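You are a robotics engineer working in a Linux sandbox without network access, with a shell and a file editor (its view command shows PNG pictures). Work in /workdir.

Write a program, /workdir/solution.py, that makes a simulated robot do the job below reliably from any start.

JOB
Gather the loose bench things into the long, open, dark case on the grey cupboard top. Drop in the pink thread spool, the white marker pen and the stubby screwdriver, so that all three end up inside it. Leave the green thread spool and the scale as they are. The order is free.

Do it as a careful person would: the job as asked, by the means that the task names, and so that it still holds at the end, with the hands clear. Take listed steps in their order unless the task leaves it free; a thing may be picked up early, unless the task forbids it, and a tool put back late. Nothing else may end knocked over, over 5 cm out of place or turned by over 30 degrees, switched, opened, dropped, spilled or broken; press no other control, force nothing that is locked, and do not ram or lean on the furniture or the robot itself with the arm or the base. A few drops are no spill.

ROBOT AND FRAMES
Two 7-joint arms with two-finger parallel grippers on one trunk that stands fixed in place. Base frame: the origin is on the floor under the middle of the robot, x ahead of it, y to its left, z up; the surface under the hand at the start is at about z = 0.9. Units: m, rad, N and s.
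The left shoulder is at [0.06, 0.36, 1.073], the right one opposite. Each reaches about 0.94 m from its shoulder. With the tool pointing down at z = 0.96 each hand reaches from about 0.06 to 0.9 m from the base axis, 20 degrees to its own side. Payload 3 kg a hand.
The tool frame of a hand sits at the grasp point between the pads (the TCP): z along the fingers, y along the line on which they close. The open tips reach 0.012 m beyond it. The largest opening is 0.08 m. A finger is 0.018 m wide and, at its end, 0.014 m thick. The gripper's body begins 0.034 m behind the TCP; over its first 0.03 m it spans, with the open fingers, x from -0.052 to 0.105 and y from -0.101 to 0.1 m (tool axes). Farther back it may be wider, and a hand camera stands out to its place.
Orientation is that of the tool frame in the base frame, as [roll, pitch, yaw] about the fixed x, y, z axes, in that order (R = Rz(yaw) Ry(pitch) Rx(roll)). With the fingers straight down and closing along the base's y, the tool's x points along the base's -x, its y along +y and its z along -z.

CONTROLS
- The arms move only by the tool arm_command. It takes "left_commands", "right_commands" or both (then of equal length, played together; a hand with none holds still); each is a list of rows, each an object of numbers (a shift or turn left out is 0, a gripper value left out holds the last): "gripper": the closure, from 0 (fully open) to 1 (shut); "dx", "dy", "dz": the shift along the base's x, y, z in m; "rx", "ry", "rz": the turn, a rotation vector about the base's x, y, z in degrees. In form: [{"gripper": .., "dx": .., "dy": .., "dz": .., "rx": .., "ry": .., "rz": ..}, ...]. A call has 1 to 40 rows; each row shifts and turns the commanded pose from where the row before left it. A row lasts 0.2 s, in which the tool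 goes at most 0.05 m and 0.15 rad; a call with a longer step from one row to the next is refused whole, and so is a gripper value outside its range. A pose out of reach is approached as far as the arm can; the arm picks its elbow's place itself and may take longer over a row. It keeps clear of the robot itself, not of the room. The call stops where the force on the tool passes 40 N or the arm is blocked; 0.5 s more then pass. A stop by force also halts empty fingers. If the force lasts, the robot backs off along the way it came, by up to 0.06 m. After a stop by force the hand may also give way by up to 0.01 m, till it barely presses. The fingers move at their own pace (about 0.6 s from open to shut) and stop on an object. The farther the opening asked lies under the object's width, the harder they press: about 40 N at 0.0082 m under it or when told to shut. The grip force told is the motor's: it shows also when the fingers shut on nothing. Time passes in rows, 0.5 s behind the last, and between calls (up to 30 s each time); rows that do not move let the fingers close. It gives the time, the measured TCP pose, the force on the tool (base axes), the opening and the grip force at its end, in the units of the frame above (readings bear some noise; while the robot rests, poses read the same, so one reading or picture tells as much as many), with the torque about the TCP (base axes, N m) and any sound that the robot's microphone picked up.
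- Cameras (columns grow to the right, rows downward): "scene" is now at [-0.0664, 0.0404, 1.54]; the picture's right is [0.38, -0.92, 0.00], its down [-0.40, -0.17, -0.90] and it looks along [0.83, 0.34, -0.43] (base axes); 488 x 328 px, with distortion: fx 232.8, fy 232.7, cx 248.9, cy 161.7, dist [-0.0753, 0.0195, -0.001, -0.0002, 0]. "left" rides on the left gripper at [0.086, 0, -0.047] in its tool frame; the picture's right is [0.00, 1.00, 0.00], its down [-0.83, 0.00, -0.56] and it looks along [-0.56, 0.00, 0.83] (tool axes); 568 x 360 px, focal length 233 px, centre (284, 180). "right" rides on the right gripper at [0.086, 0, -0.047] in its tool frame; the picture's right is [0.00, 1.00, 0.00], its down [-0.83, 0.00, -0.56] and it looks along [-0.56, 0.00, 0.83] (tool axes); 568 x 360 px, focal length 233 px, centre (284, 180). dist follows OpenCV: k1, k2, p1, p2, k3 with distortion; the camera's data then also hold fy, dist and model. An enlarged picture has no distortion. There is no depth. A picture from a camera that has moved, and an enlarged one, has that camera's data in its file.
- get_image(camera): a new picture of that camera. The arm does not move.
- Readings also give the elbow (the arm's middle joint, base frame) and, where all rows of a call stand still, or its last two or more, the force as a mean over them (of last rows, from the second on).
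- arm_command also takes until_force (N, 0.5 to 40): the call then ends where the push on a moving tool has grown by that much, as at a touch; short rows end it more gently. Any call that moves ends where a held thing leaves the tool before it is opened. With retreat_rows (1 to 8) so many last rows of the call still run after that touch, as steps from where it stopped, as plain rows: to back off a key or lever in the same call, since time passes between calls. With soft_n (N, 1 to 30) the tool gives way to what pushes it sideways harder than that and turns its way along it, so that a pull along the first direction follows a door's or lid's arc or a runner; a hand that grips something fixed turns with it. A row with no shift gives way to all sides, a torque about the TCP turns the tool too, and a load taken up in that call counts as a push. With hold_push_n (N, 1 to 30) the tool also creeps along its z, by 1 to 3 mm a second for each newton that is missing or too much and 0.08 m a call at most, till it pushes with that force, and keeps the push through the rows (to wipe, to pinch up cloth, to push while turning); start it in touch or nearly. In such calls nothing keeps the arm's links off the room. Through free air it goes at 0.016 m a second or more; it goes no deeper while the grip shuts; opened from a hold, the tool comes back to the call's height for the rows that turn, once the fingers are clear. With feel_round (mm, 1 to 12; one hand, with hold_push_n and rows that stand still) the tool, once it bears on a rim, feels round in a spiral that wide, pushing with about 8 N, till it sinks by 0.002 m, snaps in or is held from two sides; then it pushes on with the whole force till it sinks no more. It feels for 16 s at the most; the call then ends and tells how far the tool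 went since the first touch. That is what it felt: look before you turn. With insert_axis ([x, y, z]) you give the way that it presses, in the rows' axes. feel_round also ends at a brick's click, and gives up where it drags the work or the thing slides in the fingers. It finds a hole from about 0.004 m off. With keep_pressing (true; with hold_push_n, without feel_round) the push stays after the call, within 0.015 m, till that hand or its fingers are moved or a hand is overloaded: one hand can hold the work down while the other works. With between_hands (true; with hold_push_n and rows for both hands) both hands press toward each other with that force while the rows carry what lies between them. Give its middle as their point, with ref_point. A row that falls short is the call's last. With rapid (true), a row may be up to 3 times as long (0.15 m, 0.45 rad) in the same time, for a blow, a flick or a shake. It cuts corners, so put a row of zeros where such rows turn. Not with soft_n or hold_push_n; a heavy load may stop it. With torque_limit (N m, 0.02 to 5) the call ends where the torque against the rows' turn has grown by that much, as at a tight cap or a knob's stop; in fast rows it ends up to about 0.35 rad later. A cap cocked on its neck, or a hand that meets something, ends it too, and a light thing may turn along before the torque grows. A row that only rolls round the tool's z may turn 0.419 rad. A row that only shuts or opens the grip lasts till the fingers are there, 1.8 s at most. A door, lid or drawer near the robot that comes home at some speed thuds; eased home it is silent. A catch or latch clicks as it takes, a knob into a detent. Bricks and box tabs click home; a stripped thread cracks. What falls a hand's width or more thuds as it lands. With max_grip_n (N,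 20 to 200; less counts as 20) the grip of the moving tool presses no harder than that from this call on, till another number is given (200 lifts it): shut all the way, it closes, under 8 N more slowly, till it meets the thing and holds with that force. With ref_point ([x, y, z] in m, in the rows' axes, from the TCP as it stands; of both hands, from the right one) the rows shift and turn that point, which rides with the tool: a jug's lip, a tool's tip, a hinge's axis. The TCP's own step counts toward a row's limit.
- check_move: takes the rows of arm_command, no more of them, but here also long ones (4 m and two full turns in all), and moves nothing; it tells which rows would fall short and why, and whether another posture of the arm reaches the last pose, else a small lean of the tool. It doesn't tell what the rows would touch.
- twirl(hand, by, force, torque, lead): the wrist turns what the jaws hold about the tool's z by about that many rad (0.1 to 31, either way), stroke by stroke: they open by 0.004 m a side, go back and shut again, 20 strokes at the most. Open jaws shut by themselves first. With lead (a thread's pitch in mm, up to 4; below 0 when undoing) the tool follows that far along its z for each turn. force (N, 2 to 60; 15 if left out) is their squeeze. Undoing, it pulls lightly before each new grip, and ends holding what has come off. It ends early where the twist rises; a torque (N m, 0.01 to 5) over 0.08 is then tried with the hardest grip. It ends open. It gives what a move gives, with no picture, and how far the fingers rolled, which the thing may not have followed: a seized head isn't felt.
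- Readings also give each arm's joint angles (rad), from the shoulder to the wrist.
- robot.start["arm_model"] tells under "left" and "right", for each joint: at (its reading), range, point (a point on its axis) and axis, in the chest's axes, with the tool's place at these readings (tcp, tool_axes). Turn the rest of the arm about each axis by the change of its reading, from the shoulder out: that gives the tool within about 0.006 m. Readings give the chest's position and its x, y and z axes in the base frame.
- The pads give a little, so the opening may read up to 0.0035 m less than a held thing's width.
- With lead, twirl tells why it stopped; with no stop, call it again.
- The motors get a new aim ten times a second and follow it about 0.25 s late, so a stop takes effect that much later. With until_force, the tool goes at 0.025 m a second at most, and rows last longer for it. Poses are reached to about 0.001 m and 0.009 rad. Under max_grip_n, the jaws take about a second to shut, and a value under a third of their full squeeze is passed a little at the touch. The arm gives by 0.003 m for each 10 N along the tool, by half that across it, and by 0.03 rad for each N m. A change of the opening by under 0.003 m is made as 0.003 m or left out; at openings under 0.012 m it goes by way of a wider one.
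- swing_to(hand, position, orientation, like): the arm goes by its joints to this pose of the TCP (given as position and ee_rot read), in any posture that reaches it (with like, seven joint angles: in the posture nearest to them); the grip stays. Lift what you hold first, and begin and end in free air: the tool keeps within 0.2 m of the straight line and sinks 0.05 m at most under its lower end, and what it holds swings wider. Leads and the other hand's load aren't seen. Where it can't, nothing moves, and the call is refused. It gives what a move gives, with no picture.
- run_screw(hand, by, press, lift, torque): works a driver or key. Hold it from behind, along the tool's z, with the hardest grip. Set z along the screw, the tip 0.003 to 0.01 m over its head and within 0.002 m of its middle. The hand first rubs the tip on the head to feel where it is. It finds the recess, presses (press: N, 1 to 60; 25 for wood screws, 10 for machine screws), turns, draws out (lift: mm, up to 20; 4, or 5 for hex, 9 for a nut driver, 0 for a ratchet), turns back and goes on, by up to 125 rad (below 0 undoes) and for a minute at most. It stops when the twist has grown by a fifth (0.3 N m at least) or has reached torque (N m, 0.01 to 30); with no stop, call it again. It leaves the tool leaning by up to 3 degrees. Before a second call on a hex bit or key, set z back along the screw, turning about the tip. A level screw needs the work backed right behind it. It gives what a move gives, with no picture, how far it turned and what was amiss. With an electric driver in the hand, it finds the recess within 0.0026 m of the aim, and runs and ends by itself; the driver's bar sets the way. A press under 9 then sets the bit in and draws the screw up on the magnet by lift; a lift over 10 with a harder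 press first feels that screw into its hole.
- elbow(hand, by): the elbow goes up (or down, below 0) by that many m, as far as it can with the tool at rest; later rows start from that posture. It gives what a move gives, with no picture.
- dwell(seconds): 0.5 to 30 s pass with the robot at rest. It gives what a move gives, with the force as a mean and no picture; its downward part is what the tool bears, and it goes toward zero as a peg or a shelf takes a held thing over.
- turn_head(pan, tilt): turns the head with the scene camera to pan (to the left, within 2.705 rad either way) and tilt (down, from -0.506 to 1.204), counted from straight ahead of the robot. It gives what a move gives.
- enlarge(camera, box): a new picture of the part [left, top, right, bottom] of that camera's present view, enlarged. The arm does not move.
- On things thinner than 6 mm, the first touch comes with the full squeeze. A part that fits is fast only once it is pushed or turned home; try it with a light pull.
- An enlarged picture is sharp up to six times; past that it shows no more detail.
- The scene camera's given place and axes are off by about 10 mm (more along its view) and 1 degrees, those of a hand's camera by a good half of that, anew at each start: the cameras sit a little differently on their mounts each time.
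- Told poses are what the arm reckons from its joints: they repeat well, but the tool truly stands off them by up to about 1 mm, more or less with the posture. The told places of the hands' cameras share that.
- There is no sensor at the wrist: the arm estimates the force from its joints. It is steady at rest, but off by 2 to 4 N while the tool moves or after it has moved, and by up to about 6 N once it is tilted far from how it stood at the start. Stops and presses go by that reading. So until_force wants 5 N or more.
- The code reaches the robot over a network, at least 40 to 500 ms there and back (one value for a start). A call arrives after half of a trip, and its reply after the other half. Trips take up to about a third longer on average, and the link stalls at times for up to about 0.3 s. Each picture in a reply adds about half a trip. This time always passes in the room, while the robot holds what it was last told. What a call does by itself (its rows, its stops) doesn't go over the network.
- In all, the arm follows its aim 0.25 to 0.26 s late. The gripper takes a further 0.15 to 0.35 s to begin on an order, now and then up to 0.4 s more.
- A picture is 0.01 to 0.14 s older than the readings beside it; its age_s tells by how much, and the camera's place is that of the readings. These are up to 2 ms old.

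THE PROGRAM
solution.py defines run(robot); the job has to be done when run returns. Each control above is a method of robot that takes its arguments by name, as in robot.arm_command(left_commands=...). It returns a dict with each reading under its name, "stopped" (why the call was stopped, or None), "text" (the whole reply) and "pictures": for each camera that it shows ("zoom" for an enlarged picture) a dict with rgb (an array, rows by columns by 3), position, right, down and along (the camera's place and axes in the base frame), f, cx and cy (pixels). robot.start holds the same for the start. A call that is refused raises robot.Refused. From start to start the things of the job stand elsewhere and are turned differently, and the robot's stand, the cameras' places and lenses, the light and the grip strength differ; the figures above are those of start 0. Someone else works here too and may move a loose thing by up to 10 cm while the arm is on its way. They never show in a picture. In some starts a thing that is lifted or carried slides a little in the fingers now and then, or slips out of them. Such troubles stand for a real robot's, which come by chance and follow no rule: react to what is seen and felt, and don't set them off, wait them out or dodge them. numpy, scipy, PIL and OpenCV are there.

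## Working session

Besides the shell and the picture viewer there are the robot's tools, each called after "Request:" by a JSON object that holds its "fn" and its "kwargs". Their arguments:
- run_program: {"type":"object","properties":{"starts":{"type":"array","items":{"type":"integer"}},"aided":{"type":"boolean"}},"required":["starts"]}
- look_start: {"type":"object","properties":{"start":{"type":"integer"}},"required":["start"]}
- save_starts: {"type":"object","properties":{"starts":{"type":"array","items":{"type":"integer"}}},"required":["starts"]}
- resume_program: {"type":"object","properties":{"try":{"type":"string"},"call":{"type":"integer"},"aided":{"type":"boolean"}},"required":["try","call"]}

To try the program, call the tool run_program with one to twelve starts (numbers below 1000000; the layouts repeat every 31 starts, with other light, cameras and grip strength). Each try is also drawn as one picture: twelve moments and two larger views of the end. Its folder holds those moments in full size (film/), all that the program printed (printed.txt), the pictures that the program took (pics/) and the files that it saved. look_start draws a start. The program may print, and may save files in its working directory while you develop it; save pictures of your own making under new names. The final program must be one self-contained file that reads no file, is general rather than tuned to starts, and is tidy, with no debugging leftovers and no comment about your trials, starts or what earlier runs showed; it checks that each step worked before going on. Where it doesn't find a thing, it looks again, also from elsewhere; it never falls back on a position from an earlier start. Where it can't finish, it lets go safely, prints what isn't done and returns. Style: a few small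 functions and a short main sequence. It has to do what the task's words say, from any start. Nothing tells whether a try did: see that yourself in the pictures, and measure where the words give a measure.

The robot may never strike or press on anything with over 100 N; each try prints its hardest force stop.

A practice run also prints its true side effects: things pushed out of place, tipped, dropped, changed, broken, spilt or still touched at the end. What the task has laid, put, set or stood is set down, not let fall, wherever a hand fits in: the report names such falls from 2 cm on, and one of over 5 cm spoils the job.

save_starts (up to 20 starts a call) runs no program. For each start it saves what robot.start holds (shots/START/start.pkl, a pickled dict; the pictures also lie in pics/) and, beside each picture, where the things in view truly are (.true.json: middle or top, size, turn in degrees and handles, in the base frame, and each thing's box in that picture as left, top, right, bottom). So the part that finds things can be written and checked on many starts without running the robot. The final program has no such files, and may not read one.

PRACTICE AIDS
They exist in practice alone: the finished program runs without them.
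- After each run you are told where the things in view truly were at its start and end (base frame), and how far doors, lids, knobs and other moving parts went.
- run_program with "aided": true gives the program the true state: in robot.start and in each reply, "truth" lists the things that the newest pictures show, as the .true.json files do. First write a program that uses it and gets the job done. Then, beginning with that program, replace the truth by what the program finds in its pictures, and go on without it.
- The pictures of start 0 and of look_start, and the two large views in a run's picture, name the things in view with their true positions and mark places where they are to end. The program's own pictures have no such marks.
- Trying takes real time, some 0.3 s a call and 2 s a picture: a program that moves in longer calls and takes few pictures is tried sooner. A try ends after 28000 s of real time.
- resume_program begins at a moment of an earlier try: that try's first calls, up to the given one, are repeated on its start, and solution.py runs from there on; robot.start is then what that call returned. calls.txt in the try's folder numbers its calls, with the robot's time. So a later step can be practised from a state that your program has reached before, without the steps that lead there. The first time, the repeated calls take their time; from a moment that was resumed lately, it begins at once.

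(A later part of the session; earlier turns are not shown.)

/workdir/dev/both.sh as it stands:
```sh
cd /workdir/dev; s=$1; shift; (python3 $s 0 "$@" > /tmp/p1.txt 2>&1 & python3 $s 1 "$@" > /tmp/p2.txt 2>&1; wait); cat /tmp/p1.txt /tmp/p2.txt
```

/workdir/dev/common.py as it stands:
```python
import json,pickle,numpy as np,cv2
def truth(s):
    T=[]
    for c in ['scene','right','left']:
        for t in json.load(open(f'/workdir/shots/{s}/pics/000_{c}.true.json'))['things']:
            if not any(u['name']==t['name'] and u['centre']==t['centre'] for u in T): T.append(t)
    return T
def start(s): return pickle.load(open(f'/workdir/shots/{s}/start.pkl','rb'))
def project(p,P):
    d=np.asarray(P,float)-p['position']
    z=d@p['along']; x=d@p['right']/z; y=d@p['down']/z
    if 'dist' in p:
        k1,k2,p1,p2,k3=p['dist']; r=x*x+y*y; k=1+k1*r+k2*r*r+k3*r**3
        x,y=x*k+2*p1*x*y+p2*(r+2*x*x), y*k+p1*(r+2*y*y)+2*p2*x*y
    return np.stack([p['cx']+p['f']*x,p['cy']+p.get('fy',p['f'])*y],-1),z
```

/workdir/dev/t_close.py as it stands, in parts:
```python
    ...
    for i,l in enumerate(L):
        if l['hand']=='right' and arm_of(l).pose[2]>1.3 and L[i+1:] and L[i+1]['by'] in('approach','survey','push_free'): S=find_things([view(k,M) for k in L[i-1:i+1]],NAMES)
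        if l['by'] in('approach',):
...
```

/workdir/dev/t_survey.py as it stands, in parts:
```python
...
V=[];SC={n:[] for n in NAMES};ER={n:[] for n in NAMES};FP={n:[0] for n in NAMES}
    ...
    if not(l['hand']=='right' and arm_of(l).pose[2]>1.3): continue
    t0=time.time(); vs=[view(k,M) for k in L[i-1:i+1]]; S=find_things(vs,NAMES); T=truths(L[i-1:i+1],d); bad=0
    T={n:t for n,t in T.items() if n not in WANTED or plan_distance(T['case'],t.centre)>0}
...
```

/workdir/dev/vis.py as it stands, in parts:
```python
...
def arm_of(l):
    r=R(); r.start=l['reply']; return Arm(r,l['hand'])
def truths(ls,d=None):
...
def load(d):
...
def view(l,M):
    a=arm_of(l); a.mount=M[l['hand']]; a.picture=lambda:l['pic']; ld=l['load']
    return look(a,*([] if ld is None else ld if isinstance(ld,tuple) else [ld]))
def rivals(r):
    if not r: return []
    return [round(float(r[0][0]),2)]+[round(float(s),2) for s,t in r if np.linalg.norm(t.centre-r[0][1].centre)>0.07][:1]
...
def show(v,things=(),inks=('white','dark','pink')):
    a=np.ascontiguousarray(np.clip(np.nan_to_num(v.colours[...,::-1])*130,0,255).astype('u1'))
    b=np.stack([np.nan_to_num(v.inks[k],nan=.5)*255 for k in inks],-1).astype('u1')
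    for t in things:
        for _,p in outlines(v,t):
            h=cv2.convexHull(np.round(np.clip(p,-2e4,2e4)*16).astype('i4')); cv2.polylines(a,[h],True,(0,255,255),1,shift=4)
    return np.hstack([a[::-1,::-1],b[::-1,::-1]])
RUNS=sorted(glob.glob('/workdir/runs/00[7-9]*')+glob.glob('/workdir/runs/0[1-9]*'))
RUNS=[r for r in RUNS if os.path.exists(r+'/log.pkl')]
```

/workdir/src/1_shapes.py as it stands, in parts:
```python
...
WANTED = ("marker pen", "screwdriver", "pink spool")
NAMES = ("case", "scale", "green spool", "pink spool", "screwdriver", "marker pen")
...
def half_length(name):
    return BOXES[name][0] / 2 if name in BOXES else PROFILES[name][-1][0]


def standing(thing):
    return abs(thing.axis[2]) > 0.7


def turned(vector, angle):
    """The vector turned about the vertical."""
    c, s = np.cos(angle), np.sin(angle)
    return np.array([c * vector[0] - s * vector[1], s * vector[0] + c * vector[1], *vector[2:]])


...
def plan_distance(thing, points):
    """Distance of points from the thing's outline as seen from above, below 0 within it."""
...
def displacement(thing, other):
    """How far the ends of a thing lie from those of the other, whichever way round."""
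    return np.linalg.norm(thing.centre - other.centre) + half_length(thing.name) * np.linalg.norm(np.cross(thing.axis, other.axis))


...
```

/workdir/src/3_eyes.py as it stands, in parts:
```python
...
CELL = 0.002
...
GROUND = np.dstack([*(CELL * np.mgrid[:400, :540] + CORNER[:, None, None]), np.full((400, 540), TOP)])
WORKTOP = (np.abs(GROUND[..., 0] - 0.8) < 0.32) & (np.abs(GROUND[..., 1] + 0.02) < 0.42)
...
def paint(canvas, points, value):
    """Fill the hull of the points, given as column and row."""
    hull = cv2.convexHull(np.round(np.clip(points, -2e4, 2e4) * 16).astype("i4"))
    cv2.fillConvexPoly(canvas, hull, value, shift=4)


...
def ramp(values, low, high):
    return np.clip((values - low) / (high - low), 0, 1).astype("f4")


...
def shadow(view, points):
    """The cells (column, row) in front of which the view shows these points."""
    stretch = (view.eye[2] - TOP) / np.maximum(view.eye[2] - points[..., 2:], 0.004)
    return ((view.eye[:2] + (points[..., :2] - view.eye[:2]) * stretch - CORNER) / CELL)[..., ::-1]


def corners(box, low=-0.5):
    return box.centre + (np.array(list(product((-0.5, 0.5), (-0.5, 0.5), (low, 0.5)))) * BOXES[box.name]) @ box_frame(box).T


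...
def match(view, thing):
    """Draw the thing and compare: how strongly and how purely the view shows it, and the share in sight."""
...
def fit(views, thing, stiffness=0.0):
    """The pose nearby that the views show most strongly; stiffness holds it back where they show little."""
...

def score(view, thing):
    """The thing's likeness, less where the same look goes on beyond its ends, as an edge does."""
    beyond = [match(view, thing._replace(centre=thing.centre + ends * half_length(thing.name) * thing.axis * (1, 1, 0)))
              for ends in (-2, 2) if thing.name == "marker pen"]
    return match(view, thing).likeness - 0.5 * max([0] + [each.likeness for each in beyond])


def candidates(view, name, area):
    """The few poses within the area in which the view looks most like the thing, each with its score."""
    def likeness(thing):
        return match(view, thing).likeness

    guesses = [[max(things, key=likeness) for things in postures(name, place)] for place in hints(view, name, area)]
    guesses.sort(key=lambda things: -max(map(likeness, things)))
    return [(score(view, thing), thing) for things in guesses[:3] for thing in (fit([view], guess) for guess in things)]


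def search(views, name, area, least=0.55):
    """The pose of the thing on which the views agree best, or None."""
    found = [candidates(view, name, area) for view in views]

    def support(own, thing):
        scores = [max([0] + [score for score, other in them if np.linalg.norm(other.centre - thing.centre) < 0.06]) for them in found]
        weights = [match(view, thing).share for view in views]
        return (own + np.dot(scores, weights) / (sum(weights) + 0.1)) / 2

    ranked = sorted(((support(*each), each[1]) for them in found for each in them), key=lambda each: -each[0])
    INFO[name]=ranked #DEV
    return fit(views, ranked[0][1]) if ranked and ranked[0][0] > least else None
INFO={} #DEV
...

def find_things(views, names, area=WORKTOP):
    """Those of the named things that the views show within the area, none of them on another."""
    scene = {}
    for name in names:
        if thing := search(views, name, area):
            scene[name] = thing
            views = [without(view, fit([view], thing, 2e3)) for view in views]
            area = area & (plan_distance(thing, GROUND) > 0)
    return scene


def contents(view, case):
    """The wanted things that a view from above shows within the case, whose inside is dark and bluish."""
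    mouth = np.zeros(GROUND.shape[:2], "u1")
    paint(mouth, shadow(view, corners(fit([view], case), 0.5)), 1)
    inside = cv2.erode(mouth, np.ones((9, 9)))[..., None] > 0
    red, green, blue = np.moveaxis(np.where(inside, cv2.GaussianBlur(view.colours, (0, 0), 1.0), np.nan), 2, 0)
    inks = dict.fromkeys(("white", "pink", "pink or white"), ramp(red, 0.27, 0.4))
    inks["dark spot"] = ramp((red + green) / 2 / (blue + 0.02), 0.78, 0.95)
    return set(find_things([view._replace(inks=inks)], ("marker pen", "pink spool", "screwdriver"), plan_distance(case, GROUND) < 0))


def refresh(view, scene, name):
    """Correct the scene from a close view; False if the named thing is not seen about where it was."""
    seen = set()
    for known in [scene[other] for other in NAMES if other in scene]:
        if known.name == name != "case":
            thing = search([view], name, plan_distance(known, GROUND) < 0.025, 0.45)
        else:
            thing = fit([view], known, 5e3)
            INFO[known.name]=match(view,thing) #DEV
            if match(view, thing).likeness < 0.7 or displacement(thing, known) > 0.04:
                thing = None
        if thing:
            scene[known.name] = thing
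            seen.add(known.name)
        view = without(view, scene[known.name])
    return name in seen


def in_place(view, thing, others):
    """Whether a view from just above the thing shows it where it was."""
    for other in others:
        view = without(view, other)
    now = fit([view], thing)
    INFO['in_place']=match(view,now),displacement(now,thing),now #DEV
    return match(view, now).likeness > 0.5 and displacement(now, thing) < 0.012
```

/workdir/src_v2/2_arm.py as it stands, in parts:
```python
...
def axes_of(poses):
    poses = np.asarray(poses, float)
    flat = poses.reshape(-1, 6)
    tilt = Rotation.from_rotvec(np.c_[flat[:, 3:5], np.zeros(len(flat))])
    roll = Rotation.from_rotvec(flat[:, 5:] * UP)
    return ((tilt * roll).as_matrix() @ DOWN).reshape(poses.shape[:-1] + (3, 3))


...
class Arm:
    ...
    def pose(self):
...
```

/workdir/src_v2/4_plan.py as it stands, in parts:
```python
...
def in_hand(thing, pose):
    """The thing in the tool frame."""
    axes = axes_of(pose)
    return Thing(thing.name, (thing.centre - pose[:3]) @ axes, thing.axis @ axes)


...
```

```bash
cd /workdir/dev; cat > t_cont.py <<'E'
from vis import *
P={n:[] for n in WANTED};N={n:[0] for n in WANTED}
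for d in RUNS[int(sys.argv[1])::2]:
    L,M=load(d)
    for i,l in enumerate(L):
        a=arm_of(l); T=truths([l],d)
        if not('case' in T and l['by']=='survey' and a.pose[2]<1.3 and L[i-1]['hand']=='right' and arm_of(L[i-1]).pose[2]>1.3): continue
        v=view(l,M); c=T['case']; c=c._replace(centre=c.centre+(0.007,-0.005,0)); t0=time.time(); got=contents(v,c)
        real={n for n in WANTED if n in T and plan_distance(T['case'],T[n].centre)<0}
        for n in WANTED: (P if n in real else N)[n].append((rivals(INFO[n])+[0])[0])
        if got!=real: print(d[-11:],i,got,real,[rivals(INFO[n]) for n in WANTED])
print(time.time()-t0)
for n in WANTED: print(n,sorted(P[n])[:6],sorted(N[n])[-4:])
E
sh both.sh t_cont.py
```

```text
007_start17 12 {'marker pen'} {'pink spool'} [[0.57], [0.27], []]
007_start17 22 {'marker pen', 'screwdriver'} {'screwdriver', 'pink spool'} [[0.6], [0.71], []]
/007_start4 48 {'marker pen', 'screwdriver'} {'marker pen', 'pink spool', 'screwdriver'} [[0.81, 0.27], [0.77, 0.71], [0.48]]
008_start33 12 {'marker pen', 'screwdriver'} {'marker pen'} [[0.91], [0.55, 0.55], []]
008_start41 29 {'marker pen', 'pink spool', 'screwdriver'} {'marker pen', 'pink spool'} [[0.9, 0.49], [0.68, 0.41], [0.78]]
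0.4136197566986084
marker pen [0.73, 0.74, 0.74, 0.81, 0.82, 0.84] [0.39, 0.45, 0.57, 0.6]
screwdriver [0.55, 0.64, 0.71, 0.73, 0.74, 0.75] [0.5, 0.54, 0.55, 0.68]
pink spool [0, 0, 0.48, 0.76, 0.78, 0.78] [0, 0.2, 0.41, 0.47]
/007_start7 10 {'marker pen', 'screwdriver'} {'marker pen'} [[0.89], [0.62, 0.42], []]
0.3855428695678711
marker pen [0.77, 0.77, 0.82, 0.84, 0.85, 0.88] [0.37, 0.37, 0.38, 0.44]
screwdriver [0.64, 0.65, 0.67, 0.69, 0.73, 0.74] [0.31, 0.32, 0.44, 0.62]
pink spool [0.75, 0.75, 0.76, 0.8, 0.81, 0.81] [0.17, 0.22, 0.29, 0.3]
```

```bash
cd /workdir/dev; cat > t_cont2.py <<'E'
from vis import *
def thick(m): return cv2.distanceTransform(m.astype('u1'),cv2.DIST_L2,5).max()*2
F={k:([],[]) for k in ('pen area','pen len','pink','spool thick','sd thick','sd blur')}
for d in RUNS:
    L,M=load(d)
    for i,l in enumerate(L):
        a=arm_of(l); T=truths([l],d)
        if not('case' in T and l['by']=='survey' and a.pose[2]<1.3 and L[i-1]['hand']=='right' and arm_of(L[i-1]).pose[2]>1.3): continue
        v=view(l,M); case=T['case']
        real={n for n in WANTED if n in T and plan_distance(T['case'],T[n].centre)<0}
        mouth = np.zeros(GROUND.shape[:2], "u1")
        paint(mouth, shadow(v, corners(fit([v], case), 0.5)), 1)
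        inside = cv2.erode(mouth, np.ones((9, 9)))[..., None] > 0
        red, green, blue = np.moveaxis(np.where(inside, cv2.GaussianBlur(v.colours, (0, 0), 1.0), np.nan), 2, 0)
        B=red>0.33; Bo=cv2.morphologyEx(B.astype('u1'),cv2.MORPH_OPEN,np.ones((4,4)))
        pink=(red>1.25*green)&(red>0.15)
        warm=(red+green)/2/(blue+0.02)
        rest=(cv2.dilate((Bo|pink).astype('u1'),np.ones((5,5)))==0)
        F['pen area']['marker pen' in real].append((Bo&~pink).sum()*.04)
        F['pen len']['marker pen' in real].append(Bo.sum()*.04)
        F['pink']['pink spool' in real].append(pink.sum()*.04)
        F['spool thick']['pink spool' in real].append(thick(B))
        F['sd thick']['screwdriver' in real].append(thick((warm>0.87)&rest))
        F['sd blur']['screwdriver' in real].append(100*cv2.blur(np.nan_to_num(ramp(warm,.8,.95)*rest),(11,11)).max())
for k,(n,p) in F.items(): print(k,np.sort(n)[-6:],np.sort(p)[:8])
E
python3 t_cont2.py
```

```text
pen area [ 3.2  3.3  3.6  9.2 10.8 10.8] [20.  22.  22.  23.5 24.  24.3 24.4 24.5]
pen len [10.8 10.8 11.  12.3 12.4 12.7] [22.  24.  24.3 24.4 24.5 24.6 24.7 24.8]
pink [0. 0. 0. 0. 0. 0.] [0.  0.  0.  0.  3.5 3.6 3.7 7.9]
spool thick [10.8 10.8 10.8 11.2 11.2 11.6] [10.  10.8 11.2 11.6 11.6 11.6 11.6 11.6]
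sd thick [2.8 2.8 2.8 4.  4.  8. ] [10.4 10.8 11.2 12.  12.  12.  12.  12.4]
sd blur [20.9 22.1 26.8 29.6 33.7 52.3] [87.8 89.2 89.9 90.  90.4 90.9 91.7 92.2]
```

View /workdir/dev/s1.png

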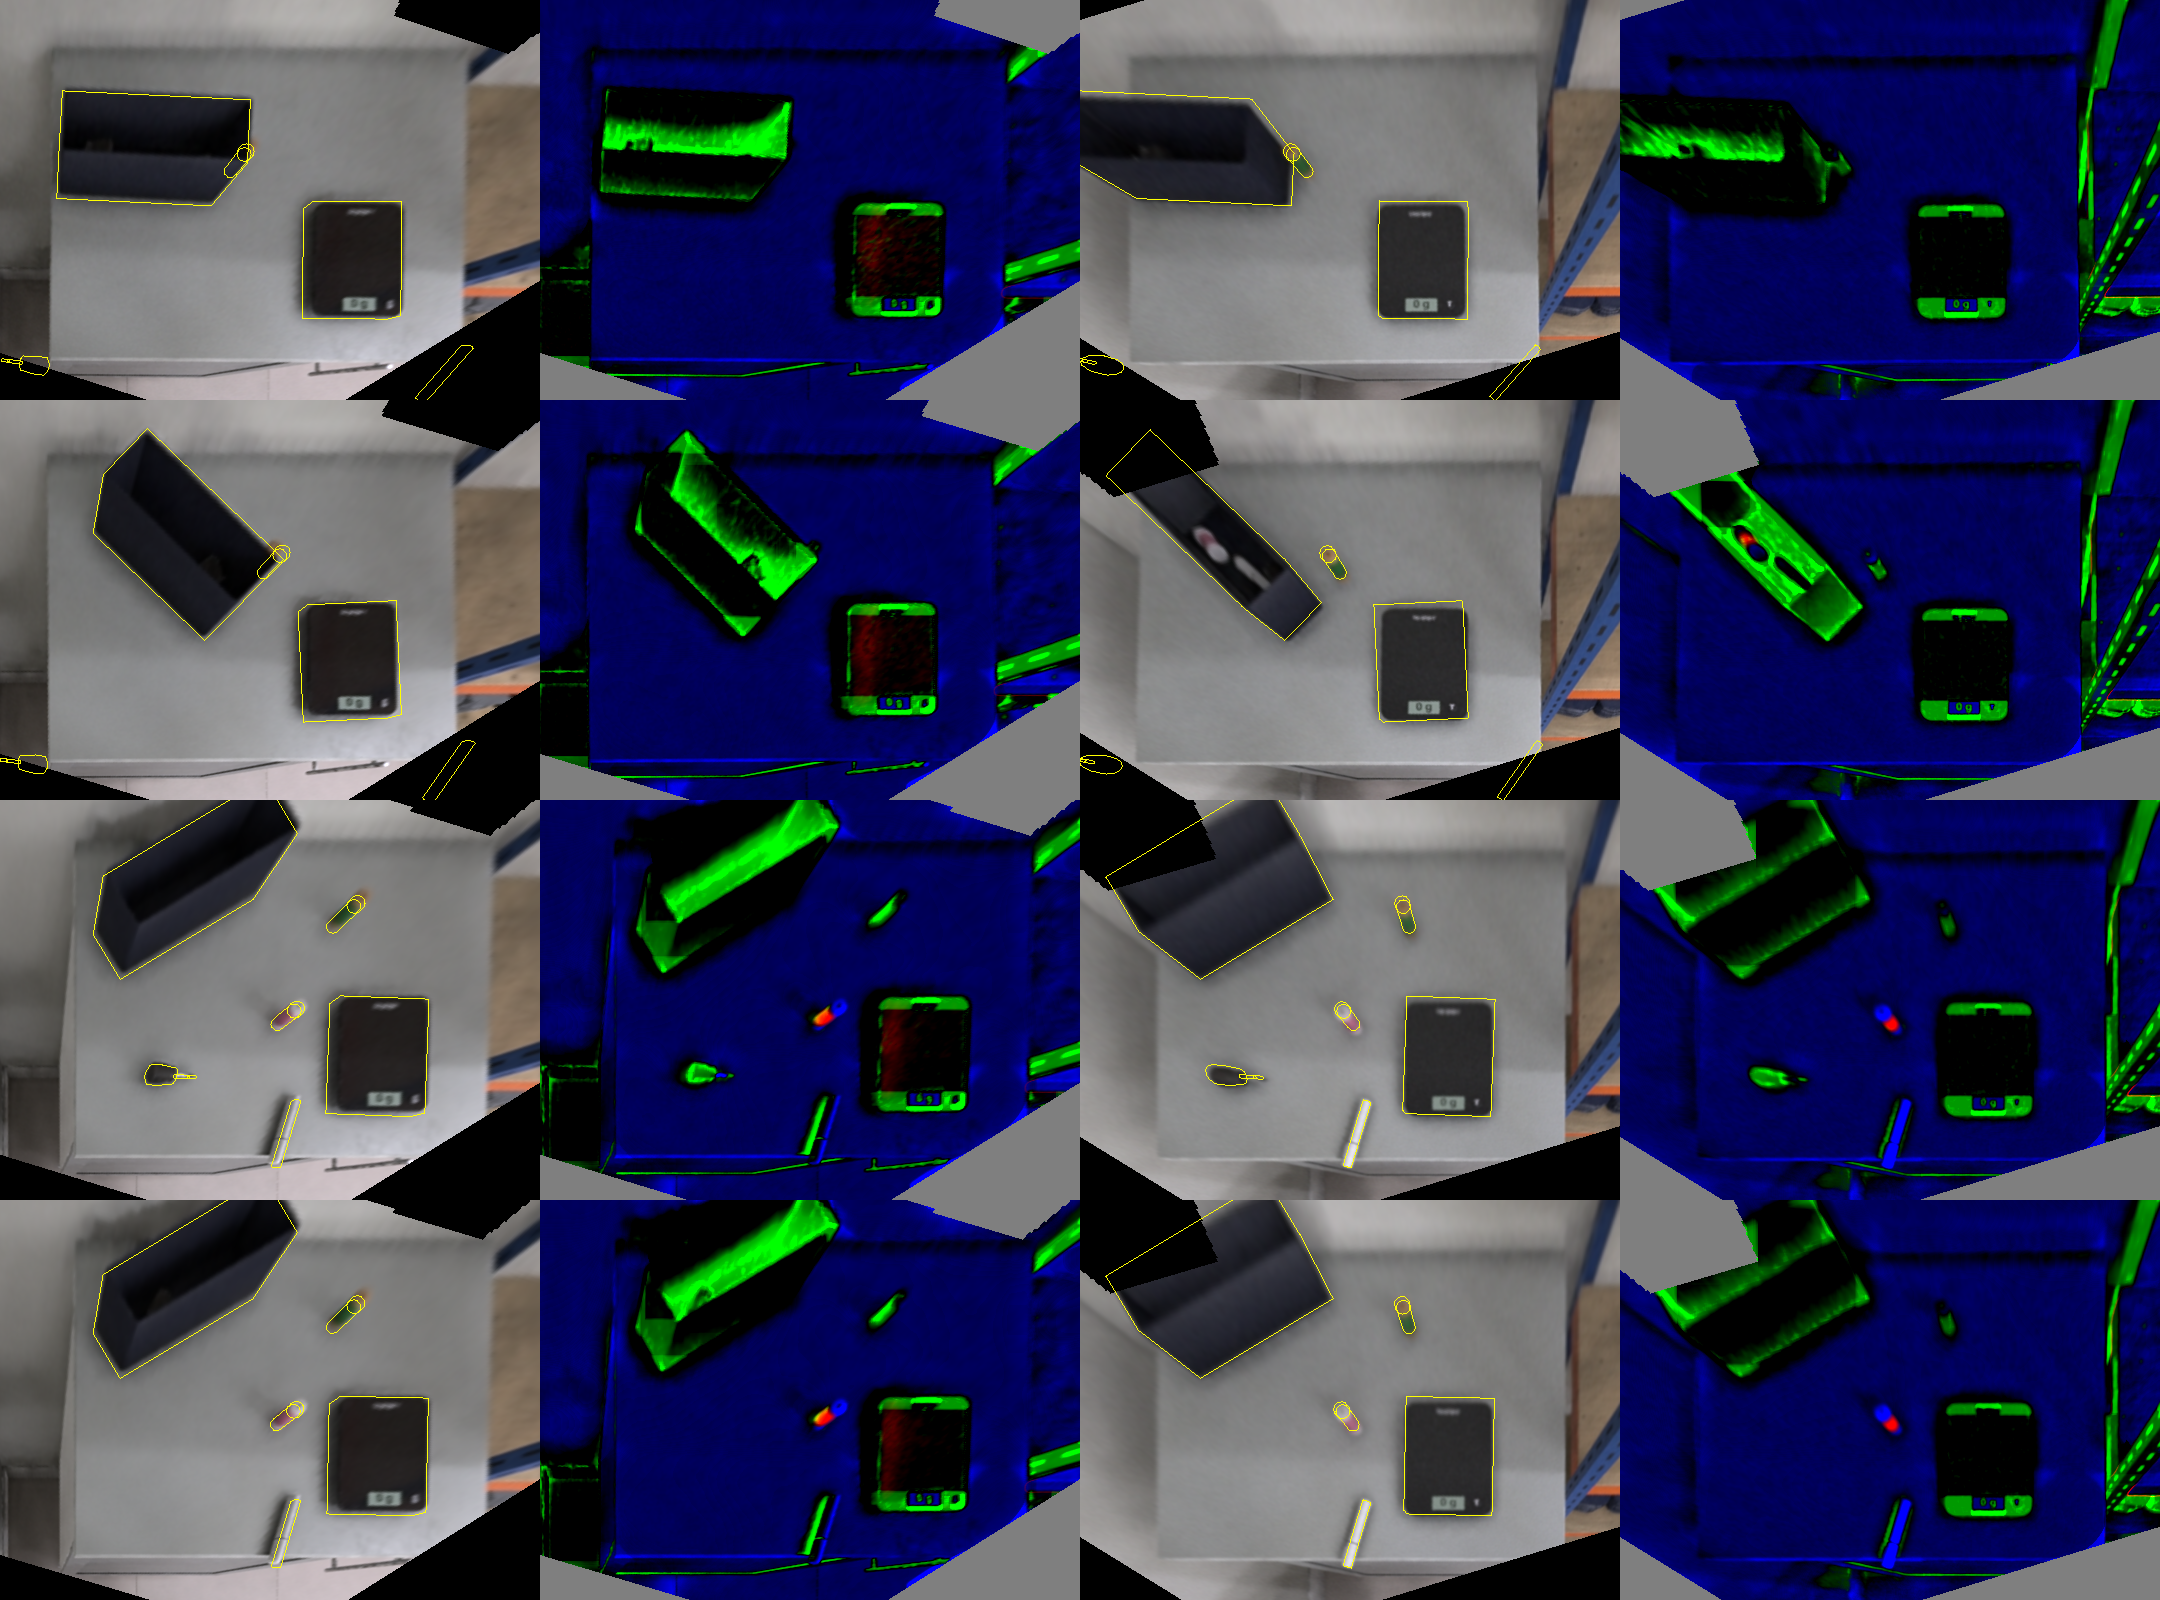

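```bash
cd /workdir; python3 - <<'E'
p='src/3_eyes.py'; s=open(p).read()
i=s.index('def contents('); j=s.index('def refresh(')
s=s[:i]+'''def contents(view, case):
    """The wanted things that a view from above shows in the case, whose own inside is dark and bluish."""
    mouth = np.zeros(GROUND.shape[:2], "u1")
    paint(mouth, shadow(view, corners(fit([view], case), 0.5)), 1)
    inside = (cv2.erode(mouth, np.ones((9, 9))) > 0) & (plan_distance(case, GROUND) < 0.025)
    red, green, blue = np.moveaxis(np.nan_to_num(cv2.GaussianBlur(view.colours, (0, 0), 1.0)), 2, 0) * inside
    light = cv2.morphologyEx((red > np.maximum(0.32, 0.88 * blue)).astype("u1"), cv2.MORPH_OPEN, np.ones((4, 4)))
    pink = red > np.maximum(0.15, 1.25 * green)
    flange = cv2.distanceTransform(cv2.morphologyEx(light, cv2.MORPH_CLOSE, np.ones((5, 5))), cv2.DIST_L2, 5)
    handle = ramp((red + green) / 2 / (blue + 0.02), 0.8, 0.95) * (cv2.dilate(light | pink, np.ones((5, 5))) == 0)
    INFO['contents']=((light & ~pink).sum() * CELL ** 2*1e4,pink.sum() * CELL ** 2*1e4,flange.max() * CELL*1e3,cv2.blur(handle, (11, 11)).max()*100) #DEV
    signs = {"marker pen": (light & ~pink).sum() * CELL ** 2 > 15e-4,
             "pink spool": pink.sum() * CELL ** 2 > 1.5e-4 or flange.max() * CELL > 0.0135,
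             "screwdriver": cv2.blur(handle, (11, 11)).max() > 0.7}
    return {name for name in WANTED if signs[name]}


'''+s[j:]
i=s.index('def score('); j=s.index('def candidates(')
s=s[:i]+'''def score(view, thing):
    """The thing's likeness; less where much of it is hidden, or where a supposed pen runs on like an edge."""
    own = match(view, thing)
    beyond = [match(view, thing._replace(centre=thing.centre + ends * half_length(thing.name) * thing.axis)).likeness
              for ends in (-2, 2) if thing.name == "marker pen"]
    return own.likeness * min(own.share / 0.8, 1) ** 0.5 - 0.5 * max([0] + beyond)


'''+s[j:]
s=s.replace('''def find_things(views, names, area=WORKTOP):
    """Those of the named things that the views show within the area, none of them on another."""
    scene = {}
    for name in names:
        if thing := search(views, name, area):''','''def find_things(views, packed=()):
    """The things that the views show on the top, outside the case; those thought packed only if plain to see."""
    scene, area = {}, WORKTOP
    for name in NAMES:
        if thing := search(views, name, area, 0.75 if name in packed else 0.55):''')
s=s.replace('def search(views, name, area, least=0.55)','def search(views, name, area, least)')
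open(p,'w').write(s)
E
cd dev; sed -i 's/find_things(vs,NAMES)/find_things(vs)/' t_survey.py; sed -i 's/\],NAMES)/])/' t_close.py
cat > t_cont.py <<'E'
from vis import *
F=[([],[]) for _ in range(4)]
for d in RUNS[int(sys.argv[1])::2]:
    L,M=load(d)
    for i,l in enumerate(L):
        a=arm_of(l); T=truths([l],d)
        if not('case' in T and l['by'] in('survey','peek') and a.pose[2]<1.3 and L[i-1]['hand']=='right' and arm_of(L[i-1]).pose[2]>1.3): continue
        v=view(l,M); c=T['case']; c=c._replace(centre=c.centre+(0.007,-0.005,0)); t0=time.time(); got=contents(v,c)
        real={n for n in WANTED if n in T and plan_distance(T['case'],T[n].centre)<0}
        for k,n in enumerate(('marker pen','pink spool','pink spool','screwdriver')):
            if k!=2 or INFO['contents'][1]<1.5: F[k][n in real].append(INFO['contents'][k])
        if got!=real: print(d[-11:],i,got,real,np.array(INFO['contents']))
for k,(n,p) in zip(('pen','pink','flange','handle'),F): print(k,np.sort(n)[-5:],np.sort(p)[:6])
E
sh both.sh t_cont.py; sh both.sh t_survey.py
cat > t_place.py <<'E'
from vis import *
np.set_printoptions(precision=2); rng=np.random.default_rng(0)
A={};V=[];FA={}
for d in RUNS[int(sys.argv[1])::2]:
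    L,M=load(d); S=None
    for i,l in enumerate(L):
        if l['hand']=='right' and arm_of(l).pose[2]>1.3 and L[i+1:] and L[i+1]['by'] in('approach','survey','push_free','peek'): S=find_things([view(k,M) for k in L[i-1:i+1]])
        if l['by']=='approach':
            T0=truths([l],d); a=arm_of(l); n=min([n for n in WANTED if n in T0],key=lambda n:np.linalg.norm((T0[n].centre-a.pose[:3])[:2]))
            S.setdefault(n,T0[n]); refresh(view(l,M),S,n)
        if l['by']=='pick_up':
            T=truths([l],d); v=view(l,M); moved=displacement(T.get(n,T0[n]),T0[n]); low=L[i-1]['by']=='pick_up'; O=[t for t in S.values() if t.name!=n]
            ok=in_place(v,S[n],O); m,dis,now=INFO['in_place']
            if moved<0.003: A.setdefault((n,low),[]).append((m.likeness,dis*1000))
            if ok!=(moved<0.003) or moved>0.003: print(d[-11:],i,n,low,ok,'moved %.3f'%moved,'%.2f %.1f'%(m.likeness,dis*1000))
            if not ok and moved<0.003: V.append(show(v,[S[n],now],('white','dark spot','pink')))
            if moved<0.003:
              for k in range(6):
                sh=turned([rng.uniform(0.02,0.06),0,0],rng.uniform(0,7)) if k else 0.025*S[n].axis*(1,1,0)*rng.choice([-1,1])+[0.025*standing(S[n]),0,0]
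                if in_place(v,S[n]._replace(centre=S[n].centre+sh),O): FA.setdefault((n,low),[]).append((sh@axes_of(arm_of(l).pose)*1000).round().tolist()[:2])
for k in sorted(A): a=np.array(A[k]); print(k,len(a),'like',np.sort(a[:,0])[:3],'disp',np.sort(a[:,1])[-3:],'false ok',FA.get(k))
while len(V)%2 or not V: V.append(show(v)*0)
cv2.imwrite(f'/workdir/dev/c{sys.argv[1]}.png',np.vstack([np.hstack(V[i:i+2]) for i in range(0,min(len(V),8),2)]))
E
sh both.sh t_place.py
```

```text
pen [ 2.8  3.1  9.2 10.9 10.9] [20.6 22.9 24.4 24.8 24.9 25.1]
pink [0. 0. 0. 0. 0.] [0.  0.  0.  0.  3.5 3.6]
flange [10.4 10.8 10.8 10.8 11.6] [17.2 17.6 17.6 17.6]
handle [13.1 16.7 20.9 26.8 29.6] [89.2 89.3 89.8 90.  90.4 91.7]
pen [0.  3.2 3.3 3.3 3.6] [22.6 24.8 25.  25.1 26.4 27. ]
pink [0. 0. 0. 0. 0.] [ 9.6 10.4 10.5 10.5 10.6 10.6]
flange [10.8 11.2 11.2 11.2 11.6] []
handle [ 7.5 13.1 22.1 33.7 52.3] [87.8 90.9 92.4 92.7 92.8 93. ]
1.6s
case best min 0.80 med 0.87 rival max 0.54 false max 0.00 [-0.2  1.3  0.  -0. ] [6.4 7.8 0.  1.3]
scale best min 0.75 med 0.77 rival max 0.54 false max 0.00 [ 3.1  2.8  0.  -1.8] [8.2 7.7 0.  2.7]
green spool best min 0.84 med 0.90 rival max 0.00 false max 0.00 [-2.8 -0.8  0.5  0. ] [3.4 2.8 0.5 0. ]
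pink spool best min 0.85 med 0.87 rival max 0.20 false max 0.22 [-0.5 -3.   0.5  0. ] [ 8.3 11.4  0.5  0. ]
screwdriver best min 0.80 med 0.84 rival max 0.56 false max 0.56 [-1.5 -0.4  1.5  0.8] [ 5.1  9.7  4.1 13.3]
marker pen best min 0.65 med 0.84 rival max 0.55 false max 0.60 [ 0.6 -3.3  0.  -0. ] [ 7.  11.3  0.   1.4]
008_start44 1 marker pen [-0.8 -5.6  0.  -0.1] [0.63, 0.35]
008_start44 11 marker pen [-0.8 -5.2  0.   0.2] [0.63, 0.36]
2.1s
case best min 0.82 med 0.89 rival max 0.53 false max 0.00 [ 2.  -1.8  0.   0. ] [10.4  8.1  0.   2.1]
scale best min 0.76 med 0.77 rival max 0.53 false max 0.00 [ 0.8 -1.8  0.  -1.3] [9.2 6.7 0.  2.9]
green spool best min 0.77 med 0.90 rival max 0.00 false max 0.00 [-2.7 -7.   0.5  0. ] [14.2  8.9  0.5  0. ]
pink spool best min 0.84 med 0.88 rival max 0.41 false max 0.00 [-3.4 -1.4  0.5  0. ] [7.9 8.5 0.5 0. ]
screwdriver best min 0.81 med 0.84 rival max 0.62 false max 0.59 [-1.9 -0.5  1.5 -3. ] [ 5.7  8.7  4.1 11.4]
marker pen best min 0.63 med 0.86 rival max 0.52 false max 0.52 [-2.1 -5.2  0.  -0.6] [8.6 6.7 1.  1.4]
008_start31 26 pink spool False False moved 0.094 0.05 13.5
008_start36 16 marker pen False False moved 0.060 0.21 18.1
008_start41 6 screwdriver False False moved 0.068 0.00 94.7
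('marker pen', False) 9 like [0.62 0.71 0.78] disp [1.11 1.19 1.54] false ok [[28.0, 8.0], [-34.0, -7.0], [-58.0, 6.0], [-39.0, 7.0], [25.0, -0.0], [39.0, 4.0]]
('marker pen', True) 9 like [0.63 0.63 0.63] disp [2.32 2.57 6.98] false ok [[24.0, 0.0], [25.0, 0.0], [-50.0, -0.0], [25.0, -0.0], [25.0, -0.0], [-43.0, 1.0]]
('pink spool', False) 9 like [0.75 0.75 0.79] disp [1.14 1.49 1.53] false ok None
('pink spool', True) 9 like [0.57 0.64 0.7 ] disp [1.93 2.78 2.8 ] false ok None
('screwdriver', False) 8 like [0.66 0.8  0.8 ] disp [2.06 2.17 5.99] false ok None
('screwdriver', True) 8 like [0.66 0.71 0.75] disp [3.61 6.72 6.87] false ok None
007_start27 33 marker pen True False moved 0.000 0.50 5.4
/007_start7 21 pink spool True False moved 0.000 0.79 15.3
008_start34 6 pink spool False False moved 0.064 0.11 3.3
008_start37 4 marker pen False False moved 0.089 0.14 17.1
008_start44 27 pink spool True False moved 0.000 0.48 1.8
('marker pen', False) 9 like [0.69 0.75 0.77] disp [3.36 3.42 4.36] false ok [[32.0, 4.0], [-30.0, 6.0], [25.0, 0.0], [42.0, 5.0]]
('marker pen', True) 9 like [0.5  0.58 0.7 ] disp [3.56 5.38 6.45] false ok [[-54.0, 4.0], [-39.0, 8.0], [25.0, 0.0], [25.0, 0.0], [-25.0, -0.0], [-25.0, -0.0], [-23.0, 3.0]]
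('pink spool', False) 8 like [0.75 0.82 0.83] disp [1.1  2.02 2.48] false ok None
('pink spool', True) 8 like [0.48 0.78 0.79] disp [ 1.51  1.77 15.31] false ok None
('screwdriver', False) 8 like [0.79 0.81 0.82] disp [2.01 2.53 4.43] false ok None
('screwdriver', True) 8 like [0.75 0.76 0.77] disp [ 2.6   2.91 11.47] false ok [[-23.0, -1.0]]
```

View /workdir/dev/c1.png

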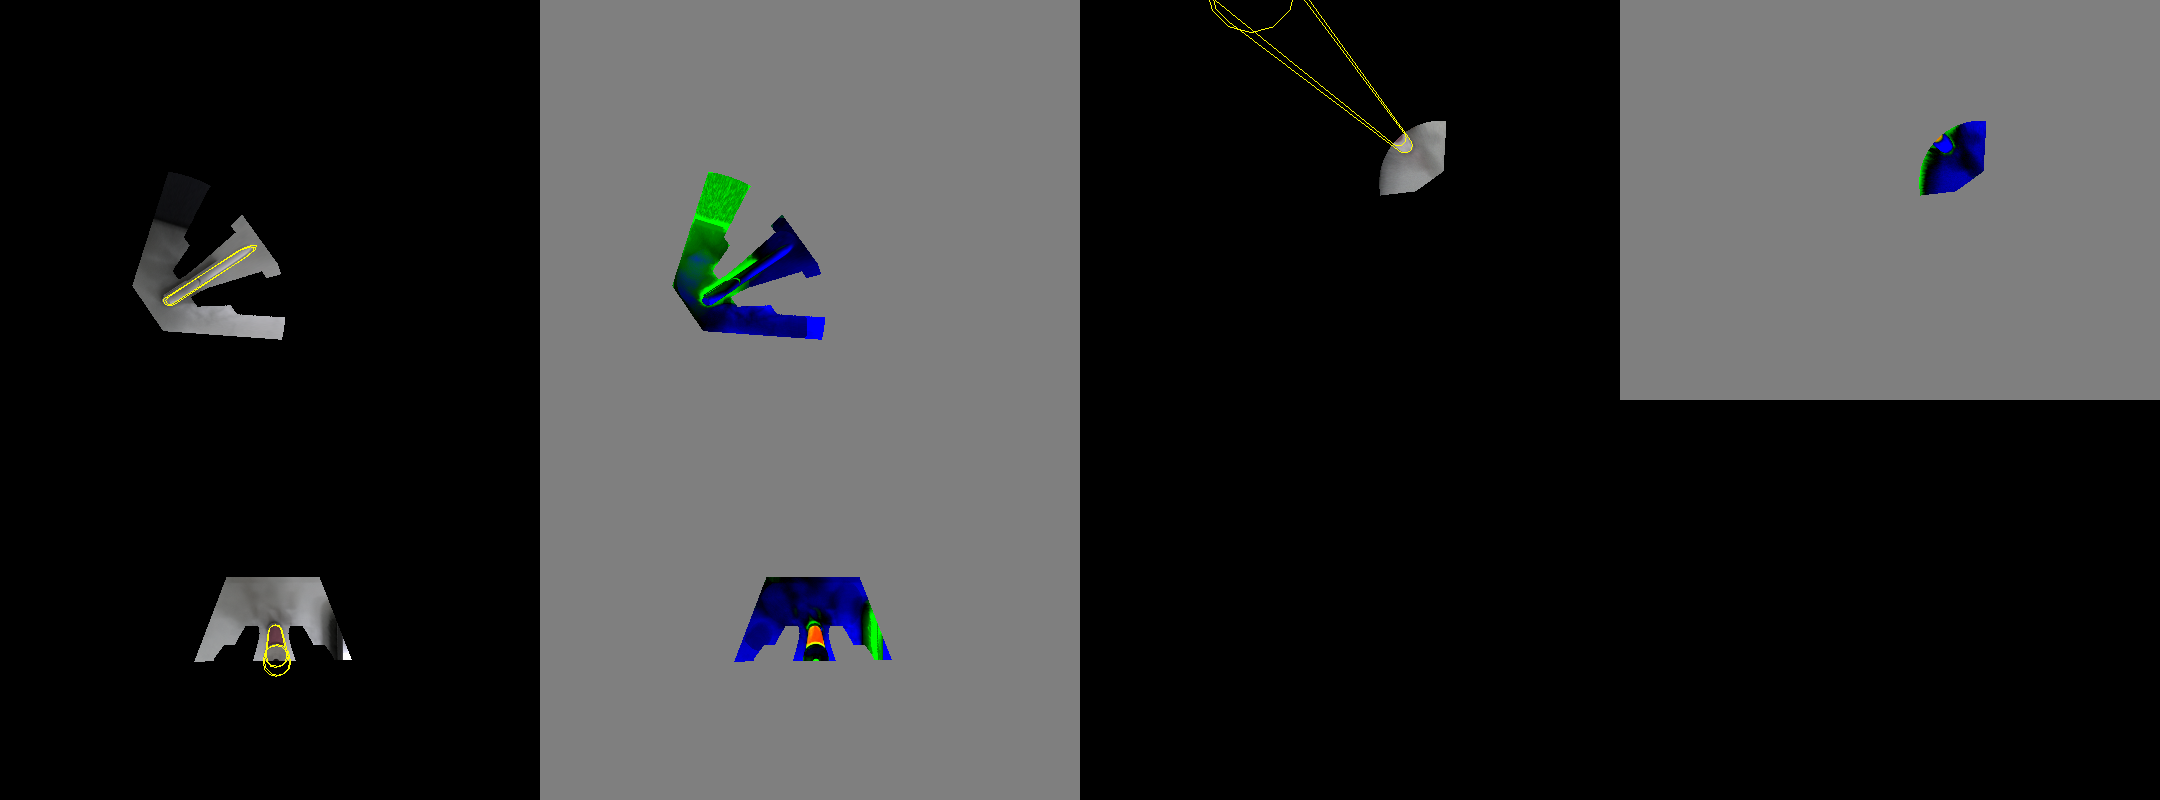

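```bash
cd /workdir/dev; cat > t_pen.py <<'E'
from vis import *
np.set_printoptions(precision=2)
for d in RUNS[:8]:
    L,M=load(d)
    for i,l in enumerate(L):
        if l['by']=='pick_up':
            T=truths([l],d); a=arm_of(l); n=min([n for n in WANTED if n in T],key=lambda n:np.linalg.norm((T[n].centre-a.pose[:3])[:2]))
            if n!='marker pen': continue
            v=view(l,M); t=T[n]; ax=t.axis*np.sign(t.axis@axes_of(a.pose)[:,0]); t=fit([v],t)
            ms=[match(v,t._replace(centre=t.centre+s*ax)) for s in (-.04,-.025,-.012,0,.012,.025,.04)]
            print(d[-8:],i,np.array([m.strength for m in ms]),np.array([m.likeness for m in ms]),'%.2f'%ms[3].share)
E
python3 t_pen.py
```

```text
_start17 26 [10.47 11.32 12.18 13.74 12.56 11.42 10.64] [0.59 0.6  0.62 0.71 0.67 0.64 0.62] 1.00
_start17 27 [6.52 6.24 6.51 7.67 6.95 7.05 6.48] [0.7  0.58 0.56 0.63 0.56 0.55 0.5 ] 0.57
_start27 32 [ 7.73  8.83  9.89 11.72 10.34  9.13  7.9 ] [0.49 0.54 0.59 0.69 0.61 0.55 0.51] 1.00
_start27 33 [5.6  5.82 6.63 8.11 6.89 5.77 4.8 ] [0.38 0.37 0.41 0.5  0.42 0.36 0.33] 1.00
7_start4 6 [10.91 12.79 14.39 15.85 13.85 12.83 11.58] [0.64 0.72 0.78 0.86 0.75 0.71 0.68] 1.00
7_start4 7 [ 9.66 11.71 13.16 14.74 13.42 13.19 13.35] [0.61 0.67 0.71 0.79 0.71 0.7  0.72] 0.83
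7_start4 14 [10.28 12.1  13.67 15.05 12.4  11.43 10.39] [0.58 0.67 0.74 0.84 0.71 0.68 0.66] 1.00
7_start4 15 [ 6.14  7.5   8.53 10.24  9.44 10.   10.61] [0.46 0.51 0.53 0.63 0.58 0.61 0.66] 0.84
7_start7 4 [10.16 11.74 12.44 13.43 11.85 11.88 11.13] [0.64 0.7  0.72 0.77 0.66 0.68 0.67] 1.00
7_start7 5 [ 9.97 11.46 12.42 13.2  12.21 12.99 12.33] [0.63 0.68 0.7  0.73 0.65 0.69 0.67] 0.84
_start31 6 [ 9.32 10.66 12.04 13.36 12.1  10.93 10.26] [0.58 0.63 0.69 0.76 0.68 0.63 0.63] 1.00
_start31 7 [ 8.7   9.83 11.18 13.09 11.77 10.25  9.36] [0.56 0.59 0.64 0.74 0.67 0.59 0.57] 0.97
_start32 6 [10.26 11.84 12.79 14.82 13.24 12.4  11.34] [0.64 0.69 0.71 0.81 0.72 0.69 0.67] 1.00
_start32 7 [10.16 11.49 12.26 13.58 12.45 11.94 11.94] [0.66 0.69 0.7  0.76 0.69 0.67 0.68] 0.98
_start32 14 [11.14 12.8  14.47 16.31 14.21 12.57 11.63] [0.65 0.71 0.77 0.86 0.75 0.68 0.67] 1.00
_start32 15 [12.31 13.66 15.08 16.54 15.43 14.59 12.71] [0.72 0.74 0.77 0.84 0.79 0.75 0.68] 0.94
_start33 6 [10.88 12.32 13.9  15.86 14.39 13.23 11.85] [0.6  0.67 0.74 0.85 0.77 0.72 0.69] 1.00
_start33 7 [11.22 12.8  13.83 15.09 14.7  15.13 15.37] [0.67 0.71 0.72 0.78 0.75 0.78 0.81] 0.84
_start34 23 [12.61 14.26 15.91 17.32 14.85 13.58 12.34] [0.65 0.72 0.8  0.88 0.77 0.73 0.71] 1.00
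_start34 24 [ 9.25 10.72 12.14 13.54 12.6  12.81 13.21] [0.61 0.64 0.69 0.76 0.7  0.71 0.74] 0.81
```

```bash
cd /workdir/dev; cat > t_slide.py <<'E'
from vis import *
for d in RUNS:
    L=pickle.load(open(d+'/log.pkl','rb')); out=[]
    for i,l in enumerate(L):
        if l['by']=='drop_in' and l['load'] is not None and L[i-1]['by']=='pick_up':
            T0=truths([L[i-1]],d); T=truths([l],d); a=arm_of(L[i-1]); n=min([n for n in WANTED if n in T0],key=lambda n:np.linalg.norm((T0[n].centre-a.pose[:3])[:2]))
            if n in T: out.append(n[:4]+str(((in_hand(T[n],arm_of(l).pose).centre-in_hand(T0[n],a.pose).centre)*1000).round().astype(int).tolist()))
    print(d[-8:],*out)
E
python3 t_slide.py; cat ../runs/007_start4/printed.txt ../runs/008_start32/printed.txt; ls ../runs/008_start41; grep -n -i "slip\|slid\|left the tool" -r ../runs/*/calls.txt | head
```

```text
_start17 pink[2, 0, 0] scre[1, -1, 0] mark[-1, 1, 1]
_start27 pink[1, 0, 0] scre[1, 1, 0] mark[0, 1, 0]
7_start4 mark[-1, 1, 2] scre[1, -1, 1] pink[7, 0, 5]
7_start7 mark[0, 2, 0] scre[0, 1, 0] pink[-1, -1, -1]
_start31 mark[1, 2, -1] scre[1, 0, 0] pink[1, 1, 0]
_start32 mark[-1, 1, 1] scre[1, 0, 0] pink[-1, 0, -1]
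_start33 mark[-1, -1, -1] scre[2, -1, 0] pink[0, 0, -1]
_start34 pink[0, 0, 0] mark[0, 1, 0] scre[0, 0, 0]
_start36 pink[7, 1, 5] mark[0, 0, 2] scre[1, 0, 0]
_start37 mark[0, 1, 0] pink[0, 0, 0] scre[1, 0, 0]
_start39 pink[1, -1, 0] mark[0, -1, 0] scre[0, 0, 0]
_start40 mark[1, -1, 0] scre[0, 0, 0] pink[-1, -1, -1]
_start41 pink[1, 0, -1] mark[0, 1, 0] scre[0, 0, 0]
_start42 mark[-1, -1, -1] scre[0, 0, -1] pink[0, 1, 0]
_start43 mark[1, -1, -1] pink[1, 0, 0] scre[-1, 2, -1]
_start44 scre[2, 1, -1] mark[1, 2, 3] pink[2, 0, 1]
Looking again: the left arm fell short: stopped in row 15 (left hand): the held thing left the tool; the commanded pose is now the measured one.
Looking again: the right arm cannot bring the pink spool to the case.
All three things are in the case.
Looking again: the left arm fell short: stopped in row 8 (left hand): the held thing left the tool; the commanded pose is now the measured one.
All three things are in the case.
calls.txt
film
film.png
log.pkl
pics
printed.txt
solution.py
```

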